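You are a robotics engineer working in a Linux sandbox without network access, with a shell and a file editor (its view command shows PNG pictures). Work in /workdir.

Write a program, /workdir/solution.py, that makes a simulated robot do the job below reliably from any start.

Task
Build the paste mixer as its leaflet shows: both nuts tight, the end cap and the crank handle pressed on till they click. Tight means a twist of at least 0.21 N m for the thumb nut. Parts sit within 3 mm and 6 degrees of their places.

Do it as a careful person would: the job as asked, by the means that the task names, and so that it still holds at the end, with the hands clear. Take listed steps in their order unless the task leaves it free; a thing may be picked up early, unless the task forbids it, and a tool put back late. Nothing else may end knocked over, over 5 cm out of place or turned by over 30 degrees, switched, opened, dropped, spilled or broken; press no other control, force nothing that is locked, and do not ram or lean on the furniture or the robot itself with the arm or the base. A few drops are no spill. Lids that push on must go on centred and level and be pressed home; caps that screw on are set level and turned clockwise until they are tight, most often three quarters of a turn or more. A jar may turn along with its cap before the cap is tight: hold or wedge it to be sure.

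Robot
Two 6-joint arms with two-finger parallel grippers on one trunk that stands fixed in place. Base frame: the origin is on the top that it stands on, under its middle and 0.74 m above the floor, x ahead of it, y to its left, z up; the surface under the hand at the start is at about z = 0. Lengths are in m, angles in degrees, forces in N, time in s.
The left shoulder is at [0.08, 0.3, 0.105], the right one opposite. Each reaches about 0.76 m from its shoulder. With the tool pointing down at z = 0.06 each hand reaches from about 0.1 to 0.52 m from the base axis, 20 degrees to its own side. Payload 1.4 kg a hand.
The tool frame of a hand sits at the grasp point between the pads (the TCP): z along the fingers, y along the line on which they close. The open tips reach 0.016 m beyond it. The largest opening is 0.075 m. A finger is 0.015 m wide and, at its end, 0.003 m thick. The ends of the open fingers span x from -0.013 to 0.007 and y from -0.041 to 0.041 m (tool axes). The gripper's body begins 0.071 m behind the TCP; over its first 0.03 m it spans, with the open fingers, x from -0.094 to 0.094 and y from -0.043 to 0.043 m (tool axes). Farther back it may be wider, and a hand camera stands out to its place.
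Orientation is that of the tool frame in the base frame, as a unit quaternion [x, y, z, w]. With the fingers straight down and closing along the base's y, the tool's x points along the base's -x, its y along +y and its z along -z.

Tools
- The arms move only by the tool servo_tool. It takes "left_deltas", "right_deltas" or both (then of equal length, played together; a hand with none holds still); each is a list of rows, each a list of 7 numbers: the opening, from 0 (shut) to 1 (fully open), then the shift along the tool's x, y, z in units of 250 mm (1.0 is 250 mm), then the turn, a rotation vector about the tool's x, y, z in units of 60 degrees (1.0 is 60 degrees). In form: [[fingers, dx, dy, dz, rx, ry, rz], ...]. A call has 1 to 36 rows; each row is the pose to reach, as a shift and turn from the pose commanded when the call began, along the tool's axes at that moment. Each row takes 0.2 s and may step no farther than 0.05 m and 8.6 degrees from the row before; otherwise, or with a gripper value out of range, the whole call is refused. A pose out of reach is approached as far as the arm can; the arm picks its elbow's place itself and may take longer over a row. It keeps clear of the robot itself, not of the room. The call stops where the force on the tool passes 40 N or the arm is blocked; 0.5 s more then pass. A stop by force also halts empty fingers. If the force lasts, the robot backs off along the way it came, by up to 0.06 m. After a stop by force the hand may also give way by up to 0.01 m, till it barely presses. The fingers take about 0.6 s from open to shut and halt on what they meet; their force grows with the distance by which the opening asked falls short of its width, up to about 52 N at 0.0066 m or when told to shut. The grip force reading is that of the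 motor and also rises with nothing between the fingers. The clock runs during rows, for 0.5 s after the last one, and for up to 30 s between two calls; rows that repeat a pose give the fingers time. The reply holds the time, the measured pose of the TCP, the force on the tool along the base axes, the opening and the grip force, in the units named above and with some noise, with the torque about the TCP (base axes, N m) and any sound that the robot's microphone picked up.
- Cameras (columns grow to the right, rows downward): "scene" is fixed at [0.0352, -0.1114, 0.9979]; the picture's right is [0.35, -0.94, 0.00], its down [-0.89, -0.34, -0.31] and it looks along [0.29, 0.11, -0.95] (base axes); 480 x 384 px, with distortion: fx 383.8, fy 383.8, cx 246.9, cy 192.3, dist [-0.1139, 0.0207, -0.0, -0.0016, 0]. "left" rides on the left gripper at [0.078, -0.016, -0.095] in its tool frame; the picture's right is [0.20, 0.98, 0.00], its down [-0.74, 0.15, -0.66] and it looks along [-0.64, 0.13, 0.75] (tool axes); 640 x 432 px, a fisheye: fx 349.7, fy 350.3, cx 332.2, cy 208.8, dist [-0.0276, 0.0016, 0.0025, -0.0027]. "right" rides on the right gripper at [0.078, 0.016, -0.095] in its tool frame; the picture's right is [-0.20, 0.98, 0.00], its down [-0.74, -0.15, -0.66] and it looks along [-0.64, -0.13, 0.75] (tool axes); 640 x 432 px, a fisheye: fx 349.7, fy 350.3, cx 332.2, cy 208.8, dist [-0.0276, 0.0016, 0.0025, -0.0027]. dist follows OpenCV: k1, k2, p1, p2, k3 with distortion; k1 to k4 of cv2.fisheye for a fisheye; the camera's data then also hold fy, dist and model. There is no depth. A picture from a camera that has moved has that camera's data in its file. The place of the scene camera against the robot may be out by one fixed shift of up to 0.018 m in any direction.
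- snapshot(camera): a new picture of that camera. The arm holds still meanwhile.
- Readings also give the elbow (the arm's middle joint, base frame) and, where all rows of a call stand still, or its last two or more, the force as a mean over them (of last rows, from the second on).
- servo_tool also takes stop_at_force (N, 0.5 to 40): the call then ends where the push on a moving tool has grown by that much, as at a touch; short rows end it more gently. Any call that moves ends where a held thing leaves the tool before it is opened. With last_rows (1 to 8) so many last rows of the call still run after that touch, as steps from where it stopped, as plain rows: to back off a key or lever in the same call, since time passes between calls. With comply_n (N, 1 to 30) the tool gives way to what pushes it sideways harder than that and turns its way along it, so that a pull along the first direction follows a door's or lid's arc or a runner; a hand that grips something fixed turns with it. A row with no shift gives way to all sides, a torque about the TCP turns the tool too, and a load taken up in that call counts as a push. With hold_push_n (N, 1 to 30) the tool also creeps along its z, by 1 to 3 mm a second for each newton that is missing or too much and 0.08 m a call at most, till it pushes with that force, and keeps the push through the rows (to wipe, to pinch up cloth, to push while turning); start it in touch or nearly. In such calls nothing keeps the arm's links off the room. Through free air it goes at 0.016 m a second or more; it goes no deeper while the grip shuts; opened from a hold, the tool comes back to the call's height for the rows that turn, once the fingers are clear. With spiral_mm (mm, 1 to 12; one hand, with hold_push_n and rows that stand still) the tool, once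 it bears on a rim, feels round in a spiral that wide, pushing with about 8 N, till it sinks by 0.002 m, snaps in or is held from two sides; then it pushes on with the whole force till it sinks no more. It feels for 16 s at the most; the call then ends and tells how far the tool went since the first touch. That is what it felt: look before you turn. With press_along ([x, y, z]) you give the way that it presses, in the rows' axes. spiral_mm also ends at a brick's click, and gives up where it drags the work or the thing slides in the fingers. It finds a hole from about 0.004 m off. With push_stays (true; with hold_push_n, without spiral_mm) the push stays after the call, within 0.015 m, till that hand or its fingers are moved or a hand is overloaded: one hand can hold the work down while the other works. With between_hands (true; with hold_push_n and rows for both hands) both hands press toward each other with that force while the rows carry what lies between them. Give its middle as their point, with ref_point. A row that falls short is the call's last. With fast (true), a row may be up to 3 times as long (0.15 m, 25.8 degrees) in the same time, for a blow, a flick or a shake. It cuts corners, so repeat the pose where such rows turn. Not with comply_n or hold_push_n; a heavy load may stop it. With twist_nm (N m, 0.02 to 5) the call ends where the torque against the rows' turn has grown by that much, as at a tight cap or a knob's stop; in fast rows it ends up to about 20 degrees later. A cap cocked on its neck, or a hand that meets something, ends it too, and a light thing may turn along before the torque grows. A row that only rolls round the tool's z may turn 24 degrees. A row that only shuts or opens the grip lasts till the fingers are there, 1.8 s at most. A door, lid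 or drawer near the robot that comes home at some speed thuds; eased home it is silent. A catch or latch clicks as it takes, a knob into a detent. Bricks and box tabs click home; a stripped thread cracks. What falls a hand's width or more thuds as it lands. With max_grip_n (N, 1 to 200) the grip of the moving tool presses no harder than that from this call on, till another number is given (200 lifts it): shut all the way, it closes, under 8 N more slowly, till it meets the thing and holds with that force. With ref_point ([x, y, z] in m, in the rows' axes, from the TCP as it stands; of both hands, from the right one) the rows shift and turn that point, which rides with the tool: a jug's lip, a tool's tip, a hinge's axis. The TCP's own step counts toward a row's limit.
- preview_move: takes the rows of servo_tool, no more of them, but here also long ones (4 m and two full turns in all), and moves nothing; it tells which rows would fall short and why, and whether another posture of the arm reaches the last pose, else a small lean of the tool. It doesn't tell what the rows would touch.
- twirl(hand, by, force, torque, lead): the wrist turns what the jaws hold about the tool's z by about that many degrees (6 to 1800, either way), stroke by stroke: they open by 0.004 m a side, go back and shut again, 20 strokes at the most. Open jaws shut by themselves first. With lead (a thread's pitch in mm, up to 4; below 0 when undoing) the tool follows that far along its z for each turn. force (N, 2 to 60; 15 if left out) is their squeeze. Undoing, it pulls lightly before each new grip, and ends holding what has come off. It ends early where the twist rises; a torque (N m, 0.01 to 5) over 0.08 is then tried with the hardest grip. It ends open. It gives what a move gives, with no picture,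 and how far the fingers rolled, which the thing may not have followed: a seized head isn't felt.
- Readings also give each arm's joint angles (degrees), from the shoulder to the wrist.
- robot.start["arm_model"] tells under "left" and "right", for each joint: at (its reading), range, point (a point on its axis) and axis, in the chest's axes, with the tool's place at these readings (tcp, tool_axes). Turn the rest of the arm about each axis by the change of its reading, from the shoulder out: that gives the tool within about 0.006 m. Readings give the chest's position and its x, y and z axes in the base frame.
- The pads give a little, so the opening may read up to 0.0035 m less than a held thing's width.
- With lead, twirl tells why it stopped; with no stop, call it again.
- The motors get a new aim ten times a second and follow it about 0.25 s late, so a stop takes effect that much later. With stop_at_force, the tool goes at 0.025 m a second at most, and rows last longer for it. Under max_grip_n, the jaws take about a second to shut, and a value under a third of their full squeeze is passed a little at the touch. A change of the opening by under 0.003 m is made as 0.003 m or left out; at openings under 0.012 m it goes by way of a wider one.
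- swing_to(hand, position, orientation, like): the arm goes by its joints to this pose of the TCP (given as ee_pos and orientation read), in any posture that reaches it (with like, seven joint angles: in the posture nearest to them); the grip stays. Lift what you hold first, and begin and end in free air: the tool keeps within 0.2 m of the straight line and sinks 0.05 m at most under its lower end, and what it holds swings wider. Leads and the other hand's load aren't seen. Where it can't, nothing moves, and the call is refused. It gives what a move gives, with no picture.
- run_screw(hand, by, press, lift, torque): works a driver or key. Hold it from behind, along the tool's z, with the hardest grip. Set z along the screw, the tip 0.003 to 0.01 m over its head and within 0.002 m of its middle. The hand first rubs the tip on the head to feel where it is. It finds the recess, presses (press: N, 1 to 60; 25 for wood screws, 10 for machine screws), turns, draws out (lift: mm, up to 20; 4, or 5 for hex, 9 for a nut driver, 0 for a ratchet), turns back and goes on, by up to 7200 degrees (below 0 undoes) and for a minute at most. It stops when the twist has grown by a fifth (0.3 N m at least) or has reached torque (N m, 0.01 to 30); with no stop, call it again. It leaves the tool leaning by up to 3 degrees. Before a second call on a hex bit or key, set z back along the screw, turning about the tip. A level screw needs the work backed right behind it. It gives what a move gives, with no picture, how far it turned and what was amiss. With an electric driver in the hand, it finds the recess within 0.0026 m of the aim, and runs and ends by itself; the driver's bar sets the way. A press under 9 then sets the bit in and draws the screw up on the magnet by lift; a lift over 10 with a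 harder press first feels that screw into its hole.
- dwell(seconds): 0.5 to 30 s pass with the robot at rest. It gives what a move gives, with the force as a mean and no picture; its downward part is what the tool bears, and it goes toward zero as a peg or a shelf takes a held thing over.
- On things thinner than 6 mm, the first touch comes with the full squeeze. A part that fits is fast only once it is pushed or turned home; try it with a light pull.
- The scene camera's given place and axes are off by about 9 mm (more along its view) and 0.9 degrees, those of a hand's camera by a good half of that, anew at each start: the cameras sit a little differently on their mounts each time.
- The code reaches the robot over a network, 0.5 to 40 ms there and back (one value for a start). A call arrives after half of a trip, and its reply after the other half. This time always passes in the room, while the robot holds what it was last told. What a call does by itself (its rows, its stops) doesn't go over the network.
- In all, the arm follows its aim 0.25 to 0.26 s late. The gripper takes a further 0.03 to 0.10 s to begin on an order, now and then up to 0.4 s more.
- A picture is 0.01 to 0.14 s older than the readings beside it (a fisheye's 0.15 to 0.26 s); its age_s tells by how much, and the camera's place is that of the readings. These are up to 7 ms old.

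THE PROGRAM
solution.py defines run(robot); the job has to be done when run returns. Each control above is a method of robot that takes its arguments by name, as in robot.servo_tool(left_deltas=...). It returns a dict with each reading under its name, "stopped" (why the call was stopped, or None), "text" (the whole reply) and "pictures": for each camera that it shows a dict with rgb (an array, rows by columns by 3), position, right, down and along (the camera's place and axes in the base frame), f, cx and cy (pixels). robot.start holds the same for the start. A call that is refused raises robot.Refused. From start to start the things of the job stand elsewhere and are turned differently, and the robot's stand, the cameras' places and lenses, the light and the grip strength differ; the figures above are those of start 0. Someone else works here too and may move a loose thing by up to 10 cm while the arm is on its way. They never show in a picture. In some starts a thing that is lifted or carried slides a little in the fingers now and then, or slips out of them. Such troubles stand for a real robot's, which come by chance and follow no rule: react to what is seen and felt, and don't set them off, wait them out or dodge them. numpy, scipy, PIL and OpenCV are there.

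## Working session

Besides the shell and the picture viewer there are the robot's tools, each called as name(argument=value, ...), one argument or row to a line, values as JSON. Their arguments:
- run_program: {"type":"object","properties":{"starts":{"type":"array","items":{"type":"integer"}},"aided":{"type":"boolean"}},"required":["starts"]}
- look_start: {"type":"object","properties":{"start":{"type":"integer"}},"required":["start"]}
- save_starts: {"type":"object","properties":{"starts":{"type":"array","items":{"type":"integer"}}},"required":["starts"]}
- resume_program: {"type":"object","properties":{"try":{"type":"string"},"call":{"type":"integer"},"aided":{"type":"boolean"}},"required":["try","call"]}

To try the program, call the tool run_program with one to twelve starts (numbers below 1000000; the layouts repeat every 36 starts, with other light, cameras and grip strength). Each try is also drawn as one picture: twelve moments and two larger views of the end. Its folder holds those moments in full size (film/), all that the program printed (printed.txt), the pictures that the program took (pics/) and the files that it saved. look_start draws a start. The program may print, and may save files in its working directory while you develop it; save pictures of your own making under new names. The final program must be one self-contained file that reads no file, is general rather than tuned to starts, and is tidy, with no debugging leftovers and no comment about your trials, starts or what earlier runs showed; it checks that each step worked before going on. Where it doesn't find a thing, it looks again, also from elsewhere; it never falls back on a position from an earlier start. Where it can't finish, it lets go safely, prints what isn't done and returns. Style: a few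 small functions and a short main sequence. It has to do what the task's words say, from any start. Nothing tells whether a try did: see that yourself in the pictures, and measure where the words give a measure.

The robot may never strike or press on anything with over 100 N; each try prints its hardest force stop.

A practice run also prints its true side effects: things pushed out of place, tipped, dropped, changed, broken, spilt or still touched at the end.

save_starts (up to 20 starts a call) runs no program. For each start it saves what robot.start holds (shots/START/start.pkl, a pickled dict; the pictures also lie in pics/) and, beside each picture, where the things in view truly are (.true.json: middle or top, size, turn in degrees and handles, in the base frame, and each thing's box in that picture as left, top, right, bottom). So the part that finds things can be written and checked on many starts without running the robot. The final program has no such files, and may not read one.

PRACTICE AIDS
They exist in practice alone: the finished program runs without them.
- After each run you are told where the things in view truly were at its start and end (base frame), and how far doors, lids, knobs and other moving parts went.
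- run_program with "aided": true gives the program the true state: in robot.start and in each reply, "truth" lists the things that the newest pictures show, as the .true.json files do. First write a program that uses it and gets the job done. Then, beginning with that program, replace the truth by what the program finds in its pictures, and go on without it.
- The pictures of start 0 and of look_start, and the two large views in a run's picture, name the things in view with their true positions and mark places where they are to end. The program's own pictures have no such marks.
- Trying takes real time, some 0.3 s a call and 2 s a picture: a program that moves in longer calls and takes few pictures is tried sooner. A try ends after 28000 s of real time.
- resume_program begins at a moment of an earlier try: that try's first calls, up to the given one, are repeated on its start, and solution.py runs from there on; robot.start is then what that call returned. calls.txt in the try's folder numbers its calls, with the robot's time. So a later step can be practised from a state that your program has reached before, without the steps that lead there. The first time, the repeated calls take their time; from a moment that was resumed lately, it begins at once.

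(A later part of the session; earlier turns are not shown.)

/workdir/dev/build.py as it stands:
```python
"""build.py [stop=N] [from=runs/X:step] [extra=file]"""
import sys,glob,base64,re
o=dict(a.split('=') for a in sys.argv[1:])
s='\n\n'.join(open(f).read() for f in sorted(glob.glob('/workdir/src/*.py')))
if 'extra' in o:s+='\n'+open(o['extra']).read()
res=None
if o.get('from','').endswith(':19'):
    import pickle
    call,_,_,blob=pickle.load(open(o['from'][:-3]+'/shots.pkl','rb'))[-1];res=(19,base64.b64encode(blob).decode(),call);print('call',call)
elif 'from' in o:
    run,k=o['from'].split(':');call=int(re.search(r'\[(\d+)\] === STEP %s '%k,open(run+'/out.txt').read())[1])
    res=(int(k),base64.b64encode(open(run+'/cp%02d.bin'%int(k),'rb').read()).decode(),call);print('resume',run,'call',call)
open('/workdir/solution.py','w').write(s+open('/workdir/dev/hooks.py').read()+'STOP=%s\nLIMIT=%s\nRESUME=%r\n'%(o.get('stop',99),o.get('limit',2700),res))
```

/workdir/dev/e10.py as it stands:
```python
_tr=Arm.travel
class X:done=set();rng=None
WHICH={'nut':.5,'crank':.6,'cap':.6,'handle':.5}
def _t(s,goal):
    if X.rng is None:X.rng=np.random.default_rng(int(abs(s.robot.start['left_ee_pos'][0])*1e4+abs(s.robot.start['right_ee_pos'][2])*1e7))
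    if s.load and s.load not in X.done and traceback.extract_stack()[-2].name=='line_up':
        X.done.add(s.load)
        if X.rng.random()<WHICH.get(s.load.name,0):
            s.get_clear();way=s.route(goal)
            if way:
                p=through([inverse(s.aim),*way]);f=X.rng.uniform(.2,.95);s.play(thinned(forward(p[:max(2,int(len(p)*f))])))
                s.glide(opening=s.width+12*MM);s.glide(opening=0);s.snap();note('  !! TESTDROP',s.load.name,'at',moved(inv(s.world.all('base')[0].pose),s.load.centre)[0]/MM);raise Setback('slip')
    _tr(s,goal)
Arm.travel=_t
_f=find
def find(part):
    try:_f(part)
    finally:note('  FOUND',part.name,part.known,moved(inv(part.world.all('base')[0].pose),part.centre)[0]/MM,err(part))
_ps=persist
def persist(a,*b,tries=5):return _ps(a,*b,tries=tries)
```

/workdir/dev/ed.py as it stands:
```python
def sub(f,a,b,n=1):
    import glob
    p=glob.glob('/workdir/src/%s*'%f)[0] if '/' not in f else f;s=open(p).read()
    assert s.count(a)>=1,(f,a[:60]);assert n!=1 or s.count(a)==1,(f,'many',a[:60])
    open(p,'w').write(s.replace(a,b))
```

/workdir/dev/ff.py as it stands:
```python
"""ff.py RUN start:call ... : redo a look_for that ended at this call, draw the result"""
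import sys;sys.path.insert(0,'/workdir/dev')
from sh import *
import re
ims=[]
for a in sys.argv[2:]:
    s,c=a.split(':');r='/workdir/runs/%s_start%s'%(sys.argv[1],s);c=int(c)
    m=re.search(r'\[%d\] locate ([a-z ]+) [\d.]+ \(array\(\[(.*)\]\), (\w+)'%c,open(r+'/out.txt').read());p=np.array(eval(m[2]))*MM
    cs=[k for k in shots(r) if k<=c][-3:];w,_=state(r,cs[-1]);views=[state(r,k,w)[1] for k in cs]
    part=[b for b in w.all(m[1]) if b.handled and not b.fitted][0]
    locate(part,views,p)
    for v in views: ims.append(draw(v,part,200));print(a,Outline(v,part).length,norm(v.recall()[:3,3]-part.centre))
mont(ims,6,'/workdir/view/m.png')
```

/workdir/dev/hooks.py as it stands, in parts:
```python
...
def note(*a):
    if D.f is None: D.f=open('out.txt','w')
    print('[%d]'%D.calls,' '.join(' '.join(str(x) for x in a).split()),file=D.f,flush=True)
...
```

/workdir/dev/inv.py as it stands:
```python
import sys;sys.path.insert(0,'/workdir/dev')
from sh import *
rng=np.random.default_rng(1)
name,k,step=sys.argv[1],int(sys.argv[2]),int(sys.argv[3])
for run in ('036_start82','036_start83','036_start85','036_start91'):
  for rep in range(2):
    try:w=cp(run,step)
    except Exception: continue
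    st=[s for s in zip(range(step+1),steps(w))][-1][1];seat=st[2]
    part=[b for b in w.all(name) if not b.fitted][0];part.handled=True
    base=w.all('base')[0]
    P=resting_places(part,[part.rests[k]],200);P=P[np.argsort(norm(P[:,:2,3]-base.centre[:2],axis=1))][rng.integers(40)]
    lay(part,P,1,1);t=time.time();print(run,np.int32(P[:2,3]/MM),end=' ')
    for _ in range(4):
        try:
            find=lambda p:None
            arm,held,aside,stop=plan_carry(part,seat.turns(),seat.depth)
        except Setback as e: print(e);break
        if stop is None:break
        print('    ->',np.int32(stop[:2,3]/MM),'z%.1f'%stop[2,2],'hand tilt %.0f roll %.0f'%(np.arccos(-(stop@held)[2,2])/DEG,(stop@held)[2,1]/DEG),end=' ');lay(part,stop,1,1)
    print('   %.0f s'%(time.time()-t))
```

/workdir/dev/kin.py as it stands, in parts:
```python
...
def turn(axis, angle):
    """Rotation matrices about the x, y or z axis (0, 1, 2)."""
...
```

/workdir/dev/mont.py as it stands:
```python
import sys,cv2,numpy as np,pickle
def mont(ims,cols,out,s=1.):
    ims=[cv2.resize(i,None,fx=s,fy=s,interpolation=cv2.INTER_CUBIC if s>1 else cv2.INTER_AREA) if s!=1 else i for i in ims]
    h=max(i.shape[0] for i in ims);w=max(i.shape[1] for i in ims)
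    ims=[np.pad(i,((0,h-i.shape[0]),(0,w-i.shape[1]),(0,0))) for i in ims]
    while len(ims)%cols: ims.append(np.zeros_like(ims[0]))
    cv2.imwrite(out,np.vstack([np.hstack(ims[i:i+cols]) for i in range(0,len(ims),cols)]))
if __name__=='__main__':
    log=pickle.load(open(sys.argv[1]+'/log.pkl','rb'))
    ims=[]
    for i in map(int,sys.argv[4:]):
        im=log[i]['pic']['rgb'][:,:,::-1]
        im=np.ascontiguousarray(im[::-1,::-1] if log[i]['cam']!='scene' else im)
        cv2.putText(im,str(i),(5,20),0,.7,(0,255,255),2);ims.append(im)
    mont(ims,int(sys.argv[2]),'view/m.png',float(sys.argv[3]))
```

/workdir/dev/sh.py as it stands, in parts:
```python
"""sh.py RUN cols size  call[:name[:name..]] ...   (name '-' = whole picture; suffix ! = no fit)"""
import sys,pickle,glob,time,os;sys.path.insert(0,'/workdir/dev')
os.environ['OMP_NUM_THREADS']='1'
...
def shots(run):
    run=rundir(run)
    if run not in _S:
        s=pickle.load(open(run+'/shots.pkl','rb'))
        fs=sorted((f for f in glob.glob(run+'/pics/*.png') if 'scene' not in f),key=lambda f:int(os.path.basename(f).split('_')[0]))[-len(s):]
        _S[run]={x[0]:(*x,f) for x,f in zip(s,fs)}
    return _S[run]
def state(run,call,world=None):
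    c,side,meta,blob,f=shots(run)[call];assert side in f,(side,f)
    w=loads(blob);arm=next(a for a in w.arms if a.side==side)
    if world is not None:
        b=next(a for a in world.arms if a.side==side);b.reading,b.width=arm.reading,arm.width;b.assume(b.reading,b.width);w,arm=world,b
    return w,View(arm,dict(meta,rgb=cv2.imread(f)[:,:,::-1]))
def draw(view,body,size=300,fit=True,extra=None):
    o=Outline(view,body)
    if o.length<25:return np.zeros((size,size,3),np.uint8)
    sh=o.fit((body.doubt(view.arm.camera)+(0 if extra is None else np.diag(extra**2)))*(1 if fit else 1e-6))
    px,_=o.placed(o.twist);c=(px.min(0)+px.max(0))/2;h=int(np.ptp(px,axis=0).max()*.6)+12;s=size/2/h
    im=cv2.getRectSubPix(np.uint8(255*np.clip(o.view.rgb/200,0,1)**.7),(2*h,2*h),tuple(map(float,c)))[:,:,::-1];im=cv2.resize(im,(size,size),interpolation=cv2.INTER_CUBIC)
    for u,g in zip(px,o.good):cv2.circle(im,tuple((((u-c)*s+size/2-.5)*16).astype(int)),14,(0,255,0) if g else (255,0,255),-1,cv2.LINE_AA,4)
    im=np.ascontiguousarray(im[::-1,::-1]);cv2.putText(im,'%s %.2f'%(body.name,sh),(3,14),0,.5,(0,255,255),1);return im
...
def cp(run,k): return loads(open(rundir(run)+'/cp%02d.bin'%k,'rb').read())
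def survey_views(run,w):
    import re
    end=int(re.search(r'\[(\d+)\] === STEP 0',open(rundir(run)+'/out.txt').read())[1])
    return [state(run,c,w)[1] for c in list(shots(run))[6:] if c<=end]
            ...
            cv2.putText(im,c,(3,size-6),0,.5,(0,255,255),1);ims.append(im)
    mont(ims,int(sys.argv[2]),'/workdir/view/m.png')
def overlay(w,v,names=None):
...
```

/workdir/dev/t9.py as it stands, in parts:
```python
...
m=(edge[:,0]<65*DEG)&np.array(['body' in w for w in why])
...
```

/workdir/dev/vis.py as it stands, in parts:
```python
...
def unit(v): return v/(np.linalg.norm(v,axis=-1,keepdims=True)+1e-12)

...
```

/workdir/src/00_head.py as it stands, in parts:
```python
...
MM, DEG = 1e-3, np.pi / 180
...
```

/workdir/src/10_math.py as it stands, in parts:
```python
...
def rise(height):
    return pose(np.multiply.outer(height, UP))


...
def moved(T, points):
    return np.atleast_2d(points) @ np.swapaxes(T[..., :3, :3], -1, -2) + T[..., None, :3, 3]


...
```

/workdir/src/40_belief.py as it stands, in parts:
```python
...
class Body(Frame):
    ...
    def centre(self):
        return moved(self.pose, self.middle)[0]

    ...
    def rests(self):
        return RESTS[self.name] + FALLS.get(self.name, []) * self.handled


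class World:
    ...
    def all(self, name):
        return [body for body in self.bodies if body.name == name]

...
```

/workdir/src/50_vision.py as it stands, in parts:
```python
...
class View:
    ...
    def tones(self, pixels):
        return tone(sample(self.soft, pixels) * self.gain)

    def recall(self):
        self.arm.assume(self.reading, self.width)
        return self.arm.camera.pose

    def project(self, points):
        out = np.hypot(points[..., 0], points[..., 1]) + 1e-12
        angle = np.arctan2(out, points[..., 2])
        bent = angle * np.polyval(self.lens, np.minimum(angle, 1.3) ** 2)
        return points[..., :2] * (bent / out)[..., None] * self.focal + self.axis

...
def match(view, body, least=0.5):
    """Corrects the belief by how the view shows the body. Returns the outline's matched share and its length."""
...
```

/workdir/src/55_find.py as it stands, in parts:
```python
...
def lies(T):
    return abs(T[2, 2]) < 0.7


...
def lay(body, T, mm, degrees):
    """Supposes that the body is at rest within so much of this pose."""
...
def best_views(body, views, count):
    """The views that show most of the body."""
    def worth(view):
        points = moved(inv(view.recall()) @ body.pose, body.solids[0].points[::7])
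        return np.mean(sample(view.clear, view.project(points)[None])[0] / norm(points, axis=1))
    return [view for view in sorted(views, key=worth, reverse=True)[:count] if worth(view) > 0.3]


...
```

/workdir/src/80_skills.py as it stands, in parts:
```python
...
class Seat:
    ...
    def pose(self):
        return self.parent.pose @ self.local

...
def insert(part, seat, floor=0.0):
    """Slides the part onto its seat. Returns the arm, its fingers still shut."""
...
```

```bash
cd /workdir && (timeout 500 python3 -u dev/inv.py cap 2 16 > /tmp/inv.txt 2>&1 &) ; timeout 540 python3 -u dev/sv.py 80 81 82 83 84 85 86 87 91 92; cat /tmp/inv.txt
```

```text
80 26s [] [0.68, 1.08, 1.08, 0.69] []
81 28s [] [0.68, 0.99, 1.0, 0.68] []
82 24s [] [1.0, 1.02, 0.91, 0.55] []
83 24s [] [0.97, 0.84, 0.92, 0.67] []
84 27s [('drive gear', 0.75)] [0.57, 1.05, 1.05, 0.57] [('cap', False, array([ 383, -333,    9], dtype=int32), True, 'was', array([ 383, -332,    6], dtype=int32), False)]
85 26s [] [0.99, 0.98, 0.89, 0.6] []
86 28s [] [0.7, 1.02, 0.81, 0.6] []
87 27s [] [0.6, 0.81, 0.81, 0.4] [('cap', False, array([139,   0,   8], dtype=int32), True, 'was', array([ 301, -301,    6], dtype=int32), False), ('bush', True, array([ 304, -301,    4], dtype=int32), False, 'was', array([140,  -2,   4], dtype=int32), False)]
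91 25s [] [0.64, 0.96, 0.96, 0.64] [('cap', True, array([460,  95,   9], dtype=int32), True, 'was', array([460,  95,   6], dtype=int32), False)]
92 26s [] [0.69, 0.99, 0.99, 0.69] []
036_start82 [ 177 -155] plan cap left cost 33.6 stop 86 tilt 130 aside 0
    -> [148 153] z0.0 hand tilt 40 roll -1 plan cap left cost 10.0 stop 8 tilt 91 aside 0
    -> [353 238] z0.0 hand tilt 25 roll -24 plan cap right cost 3.5  2 tilt 43 aside 0
   66 s
036_start82 [ 177 -177] plan cap right cost 28.3 stop 88 tilt 130 aside 0
    -> [ 238 -439] z0.0 hand tilt 40 roll 4 plan cap right cost 4.9  2 tilt 50 aside 0
   59 s
036_start83 [280 227] plan cap left cost 22.0 stop 66 tilt 130 aside -0
    -> [344 373] z0.0 hand tilt 40 roll 2 plan cap left cost 4.9  2 tilt 46 aside 0
   29 s
036_start83 [272 229] plan cap right cost 37.2 stop 93 tilt 133 aside -0
    -> [ 335 -142] z-1.0 hand tilt 47 roll 0 plan cap right cost 37.1 stop 106 tilt 133 aside 0
    -> [442 -87] z-1.0 hand tilt 47 roll -0 
```

```bash
cd /workdir && python3 - <<'E'
import sys;sys.path.insert(0,'/workdir/dev')
from ed import sub
sub('65','else part.rests[1:]','else part.rests[1:2]')
E
cat > dev/hole.py <<'E'
import sys;sys.path.insert(0,'/workdir/dev')
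from sh import *
ims=[]
def rep(v,cap):
    top = inv(v.recall()) @ cap.pose @ rise(cap.size[2])
    rings = np.multiply.outer([1.5 * MM, 5.8 * MM], turn(2, np.arange(6.0))[..., 0])
    i,o = np.median(v.tones(v.project(moved(top, rings))), 1);return '%.1f %s'%(unit(top[:3, 3]) @ top[:3, 2],i-o)
for s in (84,87,91):
    r='036_start%d'%s;w=cp(r,0);V=survey_views(r,w);cap=w.all('cap')[0];o=[]
    for v in best_views(cap,V,4):match(v,cap);o.append(rep(v,cap));ims.append(draw(v,cap,100))
    print(s,o)
for c in (1065,1074):
    r='036_start82';cs=[k for k in shots(r) if k<=c][-3:];w,_=state(r,cs[-1]);V=[state(r,k,w)[1] for k in cs];cap=w.all('cap')[0];lay(cap,pose([.2045,-.1166,0]),2,0);o=[]
    for v in V:match(v,cap);o.append(rep(v,cap))
    print(o)
mont(ims,12,'/workdir/view/m.png')
E
python3 dev/hole.py
```

```text
84 ['-1.0 [0.   0.   0.02]', '-1.0 [-0.01  0.01  0.11]', '-0.7 [-0.04  0.02  0.28]', '-1.0 [-0.01  0.01  0.14]']
87 ['-0.8 [-0.03  0.01  0.15]', '-0.8 [-0.03  0.01  0.15]', '-0.7 [-0.04  0.01  0.16]', '-1.0 [-0.01  0.01  0.05]']
91 ['-1.0 [-0.    0.01  0.05]', '-0.9 [-0.04  0.01  0.26]', '-0.8 [-0.03  0.01  0.18]', '-0.8 [-0.05  0.01  0.29]']
['-0.8 [-0.41  0.07  0.15]', '-0.8 [-0.43  0.06 -0.07]', '-1.0 [-0.21 -0.01 -0.25]']
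['-0.9 [-0.51  0.1   0.4 ]', '-0.9 [-0.38  0.06  0.09]', '-0.7 [-0.51  0.06  0.14]']
```

View /workdir/view/m.png

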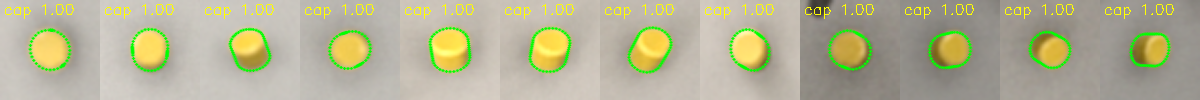

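```bash
cd /workdir && python3 - <<'E'
import sys;sys.path.insert(0,'/workdir/dev')
from ed import sub
sub('55','norm(inner - outer) > 0.13','inner[0] < outer[0] - 0.14')
sub('55','0.84 ** (lies(T)','0.82 ** (lies(T)')
E
cat dev/e10.py > dev/e11.py; cat >> dev/e11.py <<'E'
_cb=centre_bowl
def centre_bowl(bowl,seat,within=2.2*MM):
    if within<2*MM and int(bowl.world.all('base')[0].centre[0]*1e5)%2: within=9*MM;note('  !! TESTBOWL left off')
    _cb(bowl,seat,within)
WHICH={'nut':.25,'crank':.2,'cap':.5,'handle':.3,'short sleeve':.2,'long sleeve':.15,'bush':.3,'small gear':.2,'drive gear':.3}
E
sed -i 's/tries=5/tries=6/' dev/e11.py
(timeout 300 python3 -u dev/sv.py 84 87 91 > /tmp/a.txt &); timeout 300 python3 -u dev/sv.py 83 86 82; sleep 5; cat /tmp/a.txt; python3 dev/ff.py 036 82:1065 82:1190 | grep locate; python3 dev/build.py limit=4800 extra=dev/e11.py; cp -r src bak/src_037
```

```text
83 38s [] [0.98, 0.84, 0.91, 0.64] []
86 37s [] [1.0, 1.03, 0.81, 0.59] []
82 34s [] [1.0, 1.02, 0.91, 0.56] []
84 38s [('drive gear', 0.77)] [1.0, 1.05, 1.05, 1.0] []
87 36s [] [1.0, 1.01, 1.01, 1.0] []
91 31s [] [1.0, 0.97, 0.96, 1.0] []
locate cap 0.98 (array([ 204.85, -116.94,   14.  ]), False)
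locate cap 0.71 (array([234.57,  21.22,   9.09]), True)
```

run_program(
  starts=[93,94,95,108,109,110,111,112,113,116],
  aided=true,
)

```text
start 93: the program ran to its end; ended at 1681 s after 1468 calls; force stops 0; side effects: none; picture: runs/037_start93/film.png
truly, at the start (base frame, m): mixer base middle [0.324, 0.064, 0.066], turned -88.0 degrees; mixer bowl middle [0.28, 0.364, 0.024], turned -23.0 degrees; gear deck middle [0.402, 0.349, 0.025], turned -92.0 degrees; gear cover middle [0.484, 0.346, 0.015], turned -92.0 degrees; long sleeve middle [0.243, 0.255, 0.028], turned 30.0 degrees; beater middle [0.446, 0.116, 0.013], turned 96.0 degrees; small gear middle [0.353, -0.162, 0.01], turned -173.0 degrees; long sleeve middle [0.256, -0.136, 0.028], turned 38.0 degrees; short sleeve middle [0.175, 0.001, 0.015], turned 26.0 degrees; beater middle [0.186, -0.318, 0.013], turned -30.0 degrees; small gear middle [0.588, -0.117, 0.01], turned 100.0 degrees; bush middle [0.309, -0.243, 0.004], turned -40.0 degrees; drive gear middle [0.368, -0.25, 0.035], turned -14.0 degrees; crank arm middle [0.475, 0.179, 0.015], turned -101.0 degrees; thumb nut middle [0.468, 0.043, 0.007], turned -25.0 degrees; crank handle middle [0.396, -0.329, 0.011], turned -131.0 degrees
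truly, at the end (base frame, m): mixer base middle [0.324, 0.064, 0.066], turned -88.0 degrees; mixer bowl middle [0.323, 0.063, 0.04], turned -126.0 degrees; gear deck middle [0.324, 0.064, 0.085], turned -88.0 degrees; gear cover middle [0.324, 0.065, 0.11], turned -88.0 degrees; short sleeve middle [0.328, -0.039, 0.093], turned 86.0 degrees; long sleeve middle [0.329, -0.04, 0.044], turned 36.0 degrees; drive gear middle [0.326, 0.003, 0.12], turned -89.0 degrees; crank arm middle [0.326, -0.018, 0.149], turned -89.0 degrees; thumb nut middle [0.328, -0.04, 0.12], turned 120.0 degrees; crank handle middle [0.326, -0.042, 0.158], turned 170.0 degrees; end cap middle [0.326, 0.003, 0.153], turned 65.0 degrees; column middle [0.265, -0.485, 0.024], turned -90.0 degrees; dome middle [0.365, -0.505, 0.029], turned -90.0 degrees; boiler middle [0.27, -0.59, 0.033], turned -90.0 degrees; swan neck middle [0.465, -0.53, 0.058], turned -90.0 degrees; petal basket middle [0.375, -0.6, 0.025], turned -90.0 degrees
Setback: slip
Setback: slip
Setback: slip
Setback: slip
Setback: the cap has not clicked
The paste mixer is built.

start 94: the program ran to its end; ended at 1592 s after 1289 calls; force stops 0; side effects: none; picture: runs/037_start94/film.png
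truly, at the start (base frame, m): mixer base middle [0.318, -0.073, 0.066], turned -77.0 degrees; mixer bowl middle [0.155, 0.142, 0.024], turned -6.0 degrees; gear deck middle [0.4, 0.211, 0.025], turned -95.0 degrees; gear cover middle [0.482, 0.204, 0.015], turned -95.0 degrees; long sleeve middle [0.507, -0.078, 0.028], turned -7.0 degrees; short sleeve middle [0.194, -0.131, 0.015], turned -165.0 degrees; beater middle [0.504, -0.193, 0.013], turned -179.0 degrees; small gear middle [0.45, 0.032, 0.01], turned 177.0 degrees; long sleeve middle [0.175, 0.016, 0.028], turned -88.0 degrees; short sleeve middle [0.096, -0.149, 0.015], turned -5.0 degrees; beater middle [0.499, -0.411, 0.013], turned 19.0 degrees; small gear middle [0.573, -0.307, 0.01], turned 16.0 degrees; bush middle [0.153, -0.052, 0.004], turned 114.0 degrees; drive gear middle [0.226, -0.332, 0.035], turned -101.0 degrees; crank arm middle [0.384, -0.286, 0.015], turned -22.0 degrees; thumb nut middle [0.311, -0.302, 0.007], turned -2.0 degrees
truly, at the end (base frame, m): mixer base middle [0.318, -0.073, 0.066], turned -77.0 degrees; mixer bowl middle [0.317, -0.072, 0.04], turned -36.0 degrees; gear deck middle [0.318, -0.073, 0.085], turned -77.0 degrees; gear cover middle [0.482, 0.204, 0.015], turned -95.0 degrees; long sleeve middle [0.342, -0.174, 0.044], turned -113.0 degrees; short sleeve middle [0.194, -0.131, 0.015], turned -165.0 degrees; beater middle [0.315, -0.055, 0.064], turned 103.0 degrees; small gear middle [0.45, 0.032, 0.01], turned 177.0 degrees; long sleeve middle [0.295, 0.029, 0.044], turned -119.0 degrees; short sleeve middle [0.096, -0.149, 0.015], turned -5.0 degrees; beater middle [0.323, -0.091, 0.064], turned -32.0 degrees; small gear middle [0.573, -0.307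, 0.01], turned 16.0 degrees; bush middle [0.332, -0.133, 0.082], turned 52.0 degrees; drive gear middle [0.4, 0.218, 0.016], turned -42.0 degrees; crank arm middle [0.384, -0.286, 0.015], turned -22.0 degrees; thumb nut middle [0.311, -0.302, 0.007], turned -2.0 degrees
Setback: slip
Setback: no grip reaches the long sleeve
Setback: slip
Setback: the drive gear is nowhere to be seen
Setback: the drive gear sits badly in the fingers
Setback: the drive gear is nowhere to be seen
Setback: the drive gear sits badly in the fingers
Setback: the drive gear sits badly in the fingers
Not done: the drive gear and all that follows it.

start 95: the program ran to its end; ended at 1354 s after 1116 calls; force stops 0; side effects: none; picture: runs/037_start95/film.png
truly, at the start (base frame, m): mixer base middle [0.324, 0.003, 0.066], turned -91.0 degrees; mixer bowl middle [0.181, 0.199, 0.024], turned -179.0 degrees; gear deck middle [0.323, 0.342, 0.013], turned -85.0 degrees; gear cover middle [0.486, 0.323, 0.015], turned -90.0 degrees; long sleeve middle [0.49, 0.121, 0.028], turned -123.0 degrees; short sleeve middle [0.194, -0.042, 0.015], turned 110.0 degrees; beater middle [0.494, -0.018, 0.013], turned 21.0 degrees; small gear middle [0.467, -0.328, 0.01], turned 111.0 degrees; long sleeve middle [0.221, 0.084, 0.028], turned 121.0 degrees; short sleeve middle [0.445, 0.165, 0.015], turned -75.0 degrees; beater middle [0.395, -0.193, 0.013], turned -21.0 degrees; small gear middle [0.49, -0.103, 0.01], turned 58.0 degrees; bush middle [0.228, -0.115, 0.004], turned -150.0 degrees; drive gear middle [0.385, -0.41, 0.035], turned -37.0 degrees; crank arm middle [0.037, -0.114, 0.015], turned -57.0 degrees; thumb nut middle [0.287, -0.211, 0.007], turned 8.0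 degrees
truly, at the end (base frame, m): mixer base middle [0.324, 0.003, 0.066], turned -91.0 degrees; mixer bowl middle [0.325, 0.003, 0.04], turned 151.0 degrees; gear deck middle [0.324, 0.003, 0.085], turned -91.0 degrees; gear cover middle [0.486, 0.323, 0.015], turned -90.0 degrees; long sleeve middle [0.323, -0.101, 0.044], turned -170.0 degrees; short sleeve middle [0.194, -0.042, 0.015], turned 110.0 degrees; beater middle [0.325, 0.021, 0.064], turned 89.0 degrees; small gear middle [0.467, -0.328, 0.01], turned 111.0 degrees; long sleeve middle [0.327, 0.107, 0.044], turned 111.0 degrees; short sleeve middle [0.445, 0.165, 0.015], turned -75.0 degrees; beater middle [0.324, -0.015, 0.064], turned 74.0 degrees; small gear middle [0.529, -0.103, 0.01], turned 87.0 degrees; bush middle [0.323, -0.058, 0.082], turned -153.0 degrees; drive gear middle [0.456, -0.109, 0.016], turned -165.0 degrees; crank arm middle [0.037, -0.114, 0.015], turned -57.0 degrees; thumb nut middle [0.163, 0.017, 0.007], turned -81.0 degrees
Setback: slip
Setback: slip
solution.py:750: RuntimeWarning: invalid value encountered in divide
  return inside / inside.sum() - around / around.sum()
Setback: the drive gear was not where it had been seen
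Setback: slip
Setback: the drive gear is nowhere to be seen
Setback: the drive gear is nowhere to be seen
Setback: the drive gear is nowhere to be seen
Setback: the drive gear is nowhere to be seen
Not done: the drive gear and all that follows it.

start 108: the program ran to its end; ended at 1483 s after 1313 calls; force stops 0; side effects: none; picture: runs/037_start108/film.png
truly, at the start (base frame, m): mixer base middle [0.335, 0.132, 0.066], turned -88.0 degrees; mixer bowl middle [0.278, 0.436, 0.024], turned 8.0 degrees; gear deck middle [0.406, 0.403, 0.025], turned -86.0 degrees; gear cover middle [0.487, 0.408, 0.015], turned -86.0 degrees; long sleeve middle [0.297, -0.124, 0.028], turned 178.0 degrees; short sleeve middle [0.183, 0.185, 0.015], turned 25.0 degrees; beater middle [0.38, -0.106, 0.013], turned -2.0 degrees; small gear middle [0.498, 0.086, 0.01], turned -151.0 degrees; long sleeve middle [0.438, 0.03, 0.028], turned 55.0 degrees; short sleeve middle [0.218, 0.043, 0.015], turned 65.0 degrees; beater middle [0.529, -0.167, 0.013], turned 48.0 degrees; small gear middle [0.166, -0.127, 0.01], turned -129.0 degrees; bush middle [0.295, -0.245, 0.004], turned -142.0 degrees; drive gear middle [0.201, -0.025, 0.035], turned -39.0 degrees; thumb nut middle [0.505, 0.193, 0.007], turned -31.0 degrees; thumb nut middle [0.167, 0.233, 0.007], turned -86.0 degrees
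truly, at the end (base frame, m): mixer base middle [0.335, 0.132, 0.066], turned -88.0 degrees; mixer bowl middle [0.334, 0.131, 0.04], turned -95.0 degrees; gear deck middle [0.335, 0.132, 0.085], turned -88.0 degrees; gear cover middle [0.335, 0.132, 0.11], turned -88.0 degrees; long sleeve middle [0.34, 0.028, 0.044], turned -135.0 degrees; beater middle [0.334, 0.151, 0.064], turned 92.0 degrees; small gear middle [0.336, 0.114, 0.095], turned -99.0 degrees; short sleeve middle [0.339, 0.028, 0.093], turned 52.0 degrees; small gear middle [0.334, 0.151, 0.095], turned -88.0 degrees; drive gear middle [0.338, 0.07, 0.121], turned 3.0 degrees; crank arm middle [0.34, 0.047, 0.148], turned -87.0 degrees; thumb nut middle [0.339, 0.028, 0.12], turned -64.0 degrees; thumb nut middle [0.33, 0.236, 0.12], turned -120.0 degrees; crank handle middle [0.341, 0.023, 0.156], turned -163.0 degrees; end cap middle [0.339, 0.068, 0.153], turned -65.0 degrees; column middle [0.265, -0.435, 0.024], turned -90.0 degrees
Setback: the bush was not where it had been seen
Setback: slip
solution.py:750: RuntimeWarning: invalid value encountered in divide
  return inside / inside.sum() - around / around.sum()
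Setback: slip
Setback: the cap does not go down
The paste mixer is built.

start 109: the program ran to its end; ended at 1311 s after 1128 calls; force stops 0; side effects: none; picture: runs/037_start109/film.png
truly, at the start (base frame, m): mixer base middle [0.408, -0.035, 0.066], turned -94.0 degrees; mixer bowl middle [0.15, 0.13, 0.024], turned 169.0 degrees; gear deck middle [0.349, 0.304, 0.013], turned 92.0 degrees; gear cover middle [0.49, 0.273, 0.015], turned -87.0 degrees; long sleeve middle [0.33, 0.16, 0.028], turned -4.0 degrees; short sleeve middle [0.35, -0.227, 0.015], turned -129.0 degrees; beater middle [0.344, -0.362, 0.013], turned -13.0 degrees; small gear middle [0.114, -0.105, 0.01], turned -144.0 degrees; long sleeve middle [0.146, -0.018, 0.028], turned 58.0 degrees; short sleeve middle [0.132, 0.031, 0.015], turned 174.0 degrees; beater middle [0.233, -0.097, 0.013], turned 53.0 degrees; small gear middle [0.195, -0.335, 0.01], turned -32.0 degrees; drive gear middle [0.609, -0.253, 0.035], turned -23.0 degrees; crank arm middle [0.29, -0.492, 0.015], turned 36.0 degrees; thumb nut middle [0.239, -0.234, 0.007], turned 72.0 degrees; thumb nut middle [0.24, -0.012, 0.007], turned -95.0 degrees
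truly, at the end (base frame, m): mixer base middle [0.408, -0.035, 0.066], turned -94.0 degrees; mixer bowl middle [0.41, -0.034, 0.04], turned 135.0 degrees; gear deck middle [0.409, -0.035, 0.085], turned -94.0 degrees; gear cover middle [0.49, 0.273, 0.015], turned -87.0 degrees; long sleeve middle [0.416, 0.069, 0.044], turned 7.0 degrees; short sleeve middle [0.35, -0.227, 0.015], turned -129.0 degrees; beater middle [0.408, -0.053, 0.064], turned 71.0 degrees; small gear middle [0.248, -0.119, 0.01], turned 172.0 degrees; long sleeve middle [0.4, -0.139, 0.044], turned 8.0 degrees; short sleeve middle [0.132, 0.031, 0.015], turned 174.0 degrees; beater middle [0.41, -0.017, 0.064], turned 55.0 degrees; small gear middle [0.195, -0.335, 0.01], turned -32.0 degrees; bush middle [0.405, -0.096, 0.082], turned -92.0 degrees; drive gear middle [0.404, -0.096, 0.121], turned -5.0 degrees; crank arm middle [0.29, -0.492, 0.015], turned 36.0 degrees; thumb nut middle [0.239, -0.234, 0.007], turned 72.0 degrees
Setback: slip
solution.py:750: RuntimeWarning: invalid value encountered in divide
  return inside / inside.sum() - around / around.sum()
Setback: slip
Setback: the small gear is nowhere to be seen
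Setback: the small gear is nowhere to be seen
Setback: the small gear is nowhere to be seen
Setback: the small gear is nowhere to be seen
Setback: the small gear is nowhere to be seen
Not done: the small gear and all that follows it.

start 110: the program ran to its end; ended at 1513 s after 1268 calls; force stops 0; side effects: none; picture: runs/037_start110/film.png
truly, at the start (base frame, m): mixer base middle [0.305, 0.13, 0.066], turned -90.0 degrees; mixer bowl middle [0.183, 0.349, 0.024], turned -96.0 degrees; gear deck middle [0.339, 0.414, 0.025], turned -87.0 degrees; gear cover middle [0.421, 0.419, 0.015], turned -87.0 degrees; long sleeve middle [0.121, 0.129, 0.028], turned -154.0 degrees; short sleeve middle [0.221, 0.446, 0.015], turned -25.0 degrees; beater middle [0.43, 0.162, 0.013], turned 128.0 degrees; small gear middle [0.346, -0.179, 0.01], turned 94.0 degrees; long sleeve middle [0.405, 0.245, 0.028], turned -35.0 degrees; short sleeve middle [0.16, 0.177, 0.015], turned 91.0 degrees; beater middle [0.439, 0.006, 0.013], turned -170.0 degrees; small gear middle [0.376, -0.32, 0.01], turned 131.0 degrees; bush middle [0.538, -0.142, 0.004], turned 5.0 degrees; drive gear middle [0.225, -0.063, 0.035], turned -101.0 degrees; crank arm middle [0.116, -0.053, 0.015], turned -149.0 degrees; thumb nut middle [0.33, -0.122, 0.007], turned -102.0 degrees
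truly, at the end (base frame, m): mixer base middle [0.305, 0.13, 0.066], turned -90.0 degrees; mixer bowl middle [0.309, 0.132, 0.04], turned -109.0 degrees; gear deck middle [0.305, 0.131, 0.085], turned -90.0 degrees; gear cover middle [0.421, 0.419, 0.015], turned -87.0 degrees; short sleeve middle [0.419, 0.306, 0.032], turned -60.0 degrees; beater middle [0.306, 0.149, 0.064], turned 85.0 degrees; small gear middle [0.306, 0.112, 0.096], turned 105.0 degrees; short sleeve middle [0.305, 0.234, 0.093], turned -179.0 degrees; beater middle [0.306, 0.112, 0.064], turned 105.0 degrees; small gear middle [0.306, 0.15, 0.096], turned 180.0 degrees; drive gear middle [0.306, 0.07, 0.121], turned -90.0 degrees; crank arm middle [0.116, -0.053, 0.015], turned -149.0 degrees; thumb nut middle [0.33, -0.122, 0.007], turned -102.0 degrees; thumb nut middle [0.17, 0.039, 0.007], turned -28.0 degrees; crank handle middle [0.323, -0.034, 0.011], turned -69.0 degrees; end cap middle [0.194, -0.135, 0.007], turned -132.0 degrees
Setback: slip
Setback: the short sleeve is nowhere to be seen
Setback: the short sleeve is nowhere to be seen
Setback: the short sleeve is nowhere to be seen
Setback: the short sleeve is nowhere to be seen
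Setback: the short sleeve is nowhere to be seen
Not done: the short sleeve and all that follows it.

start 111: the program ran to its end; ended at 1530 s after 1340 calls; force stops 0; side effects: none; picture: runs/037_start111/film.png
truly, at the start (base frame, m): mixer base middle [0.355, -0.02, 0.066], turned -90.0 degrees; mixer bowl middle [0.215, 0.219, 0.024], turned 142.0 degrees; gear deck middle [0.376, 0.323, 0.025], turned 90.0 degrees; gear cover middle [0.477, 0.25, 0.015], turned -90.0 degrees; long sleeve middle [0.546, 0.292, 0.028], turned 55.0 degrees; short sleeve middle [0.37, -0.215, 0.015], turned 132.0 degrees; beater middle [0.499, 0.077, 0.013], turned -163.0 degrees; small gear middle [0.482, 0.009, 0.01], turned -174.0 degrees; long sleeve middle [0.341, 0.153, 0.028], turned -86.0 degrees; short sleeve middle [0.225, -0.071, 0.015], turned 43.0 degrees; beater middle [0.156, -0.063, 0.013], turned -120.0 degrees; small gear middle [0.446, -0.382, 0.01], turned -111.0 degrees; bush middle [0.414, -0.316, 0.004], turned 102.0 degrees; drive gear middle [0.194, -0.251, 0.035], turned -89.0 degrees; crank arm middle [0.49, -0.135, 0.015], turned 15.0 degrees; thumb nut middle [0.197, 0.061, 0.007], turned -19.0 degrees
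truly, at the end (base frame, m): mixer base middle [0.355, -0.02, 0.066], turned -90.0 degrees; mixer bowl middle [0.355, -0.021, 0.04], turned 97.0 degrees; gear deck middle [0.356, -0.02, 0.085], turned -90.0 degrees; gear cover middle [0.355, -0.02, 0.11], turned -90.0 degrees; long sleeve middle [0.355, -0.124, 0.044], turned -5.0 degrees; short sleeve middle [0.355, -0.124, 0.093], turned 160.0 degrees; beater middle [0.356, -0.002, 0.064], turned 115.0 degrees; small gear middle [0.356, -0.038, 0.095], turned 165.0 degrees; long sleeve middle [0.356, 0.084, 0.044], turned -86.0 degrees; short sleeve middle [0.355, 0.084, 0.093], turned -100.0 degrees; beater middle [0.356, -0.038, 0.064], turned -15.0 degrees; small gear middle [0.357, -0.002, 0.095], turned -65.0 degrees; bush middle [0.356, -0.081, 0.082], turned 104.0 degrees; drive gear middle [0.355, -0.082, 0.121], turned -88.0 degrees; crank arm middle [0.357, -0.105, 0.148], turned -88.0 degrees; thumb nut middle [0.355, 0.084, 0.12], turned -23.0 degrees
Setback: stopped in row 8 (left hand): the held thing left the tool; the commanded pose is now the measured one
Setback: slip
Setback: the small gear was not where it had been seen
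Setback: the short sleeve was not where it had been seen
Setback: the short sleeve was not where it had been seen
Setback: the cap has not clicked
The paste mixer is built.

start 112: the program ran to its end; ended at 2077 s after 1720 calls; force stops 0; side effects: none; picture: runs/037_start112/film.png
truly, at the start (base frame, m): mixer base middle [0.341, -0.104, 0.066], turned -81.0 degrees; mixer bowl middle [0.158, 0.164, 0.024], turned -122.0 degrees; gear deck middle [0.383, 0.21, 0.025], turned -78.0 degrees; gear cover middle [0.463, 0.227, 0.015], turned -78.0 degrees; long sleeve middle [0.096, -0.047, 0.028], turned 106.0 degrees; short sleeve middle [0.207, -0.048, 0.015], turned -108.0 degrees; beater middle [0.472, 0.019, 0.013], turned 32.0 degrees; small gear middle [0.255, -0.418, 0.01], turned 133.0 degrees; long sleeve middle [0.164, 0.036, 0.028], turned 55.0 degrees; short sleeve middle [0.38, -0.332, 0.015], turned 103.0 degrees; beater middle [0.493, -0.453, 0.013], turned -144.0 degrees; small gear middle [0.149, -0.096, 0.01], turned 175.0 degrees; bush middle [0.503, -0.14, 0.004], turned -8.0 degrees; drive gear middle [0.293, -0.321, 0.035], turned 10.0 degrees; crank arm middle [0.215, -0.176, 0.015], turned 114.0 degrees; thumb nut middle [0.214, -0.333, 0.007], turned -33.0 degrees
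truly, at the end (base frame, m): mixer base middle [0.34, -0.104, 0.066], turned -81.0 degrees; mixer bowl middle [0.341, -0.105, 0.04], turned -158.0 degrees; gear deck middle [0.341, -0.104, 0.085], turned -81.0 degrees; gear cover middle [0.341, -0.104, 0.11], turned -81.0 degrees; long sleeve middle [0.357, -0.206, 0.044], turned -35.0 degrees; short sleeve middle [0.324, -0.001, 0.093], turned -99.0 degrees; beater middle [0.338, -0.085, 0.064], turned 97.0 degrees; small gear middle [0.337, -0.085, 0.095], turned -171.0 degrees; long sleeve middle [0.324, -0.002, 0.044], turned -148.0 degrees; short sleeve middle [0.357, -0.207, 0.093], turned 82.0 degrees; beater middle [0.344, -0.122, 0.064], turned 54.0 degrees; small gear middle [0.344, -0.122, 0.095], turned 145.0 degrees; drive gear middle [0.35, -0.165, 0.121], turned 10.0 degrees; crank arm middle [0.354, -0.187, 0.148], turned -80.0 degrees; thumb nut middle [0.357, -0.207, 0.12], turned -31.0 degrees; thumb nut middle [0.324, -0.001, 0.12], turned 95.0 degrees
Setback: slip
Setback: the short sleeve was not where it had been seen
Setback: slip
Setback: the cap is nowhere to be seen
Setback: the cap is nowhere to be seen
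Setback: the cap is nowhere to be seen
Setback: the cap is nowhere to be seen
Setback: the cap is nowhere to be seen
Not done: the cap and all that follows it.

start 113: the program ran to its end; ended at 1047 s after 870 calls; force stops 0; side effects: none; picture: runs/037_start113/film.png
truly, at the start (base frame, m): mixer base middle [0.355, -0.07, 0.066], turned -90.0 degrees; mixer bowl middle [0.158, 0.135, 0.024], turned 8.0 degrees; gear deck middle [0.396, 0.192, 0.025], turned -94.0 degrees; gear cover middle [0.477, 0.187, 0.015], turned -94.0 degrees; long sleeve middle [0.261, 0.127, 0.028], turned -134.0 degrees; short sleeve middle [0.345, -0.308, 0.015], turned -58.0 degrees; beater middle [0.59, -0.409, 0.013], turned 111.0 degrees; small gear middle [0.252, -0.254, 0.01], turned 169.0 degrees; long sleeve middle [0.22, -0.135, 0.028], turned -21.0 degrees; short sleeve middle [0.48, -0.008, 0.015], turned -121.0 degrees; beater middle [0.134, -0.437, 0.013], turned 81.0 degrees; small gear middle [0.205, -0.338, 0.01], turned -157.0 degrees; drive gear middle [0.408, -0.417, 0.035], turned -11.0 degrees; crank arm middle [0.074, -0.165, 0.015], turned -5.0 degrees; thumb nut middle [0.464, -0.187, 0.007], turned 19.0 degrees; crank handle middle [0.516, -0.078, 0.011], turned -38.0 degrees
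truly, at the end (base frame, m): mixer base middle [0.355, -0.07, 0.066], turned -90.0 degrees; mixer bowl middle [0.352, -0.069, 0.04], turned -21.0 degrees; gear deck middle [0.355, -0.071, 0.085], turned -90.0 degrees; gear cover middle [0.477, 0.187, 0.015], turned -94.0 degrees; long sleeve middle [0.355, 0.034, 0.044], turned -165.0 degrees; short sleeve middle [0.345, -0.308, 0.015], turned -58.0 degrees; beater middle [0.59, -0.409, 0.013], turned 111.0 degrees; small gear middle [0.252, -0.254, 0.01], turned 169.0 degrees; long sleeve middle [0.355, -0.174, 0.044], turned 8.0 degrees; short sleeve middle [0.48, -0.008, 0.015], turned -121.0 degrees; beater middle [0.134, -0.437, 0.013], turned 81.0 degrees; small gear middle [0.205, -0.338, 0.01], turned -157.0 degrees; bush middle [0.355, -0.053, 0.024], turned 132.0 degrees; drive gear middle [0.408, -0.417, 0.035], turned -11.0 degrees; crank arm middle [0.074, -0.165, 0.015], turned -5.0 degrees; thumb nut middle [0.464, -0.187, 0.007], turned 19.0 degrees
Setback: slip
solution.py:750: RuntimeWarning: invalid value encountered in divide
  return inside / inside.sum() - around / around.sum()
Setback: the bush is nowhere to be seen
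Setback: the bush is nowhere to be seen
Setback: the bush is nowhere to be seen
Setback: the bush is nowhere to be seen
Setback: the bush is nowhere to be seen
Not done: the bush and all that follows it.

start 116: the program ran to its end; ended at 1508 s after 1322 calls; force stops 0; side effects: none; picture: runs/037_start116/film.png
truly, at the start (base frame, m): mixer base middle [0.355, 0.03, 0.066], turned -90.0 degrees; mixer bowl middle [0.224, 0.305, 0.024], turned 85.0 degrees; gear deck middle [0.39, 0.315, 0.025], turned -93.0 degrees; gear cover middle [0.471, 0.31, 0.015], turned -93.0 degrees; long sleeve middle [0.46, 0.154, 0.028], turned -96.0 degrees; short sleeve middle [0.218, 0.095, 0.015], turned -10.0 degrees; beater middle [0.372, -0.212, 0.013], turned 158.0 degrees; small gear middle [0.329, -0.364, 0.01], turned 64.0 degrees; long sleeve middle [0.232, -0.036, 0.028], turned 10.0 degrees; short sleeve middle [0.362, -0.298, 0.015], turned 57.0 degrees; beater middle [0.117, -0.129, 0.013], turned 93.0 degrees; small gear middle [0.561, -0.223, 0.01], turned 59.0 degrees; bush middle [0.223, 0.199, 0.004], turned -11.0 degrees; drive gear middle [0.214, -0.406, 0.035], turned -122.0 degrees; crank arm middle [0.166, -0.053, 0.015], turned 8.0 degrees; thumb nut middle [0.496, -0.005, 0.007], turned -20.0 degrees
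truly, at the end (base frame, m): mixer base middle [0.355, 0.03, 0.066], turned -90.0 degrees; mixer bowl middle [0.354, 0.03, 0.04], turned -35.0 degrees; gear deck middle [0.355, 0.029, 0.085], turned -90.0 degrees; gear cover middle [0.355, 0.03, 0.11], turned -90.0 degrees; beater middle [0.354, 0.047, 0.064], turned 57.0 degrees; small gear middle [0.354, 0.047, 0.095], turned 150.0 degrees; long sleeve middle [0.355, -0.074, 0.044], turned -5.0 degrees; short sleeve middle [0.355, -0.074, 0.093], turned -178.0 degrees; beater middle [0.354, 0.011, 0.064], turned 136.0 degrees; small gear middle [0.354, 0.011, 0.095], turned 137.0 degrees; bush middle [0.355, -0.032, 0.082], turned -39.0 degrees; drive gear middle [0.355, -0.032, 0.12], turned -90.0 degrees; crank arm middle [0.355, -0.054, 0.148], turned -90.0 degrees; thumb nut middle [0.355, 0.134, 0.12], turned -12.0 degrees; thumb nut middle [0.355, -0.074, 0.12], turned 91.0 degrees; crank handle middle [0.356, -0.078, 0.157], turned -151.0 degrees
Setback: the fingers met something wider than the small gear
Setback: the small gear cannot reach its place in this grip
Setback: the small gear is not in the fingers
Setback: slip
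Setback: slip
Setback: slip
Setback: stopped in row 5 (right hand): the held thing left the tool; the commanded pose is now the measured one
The paste mixer is built.
```

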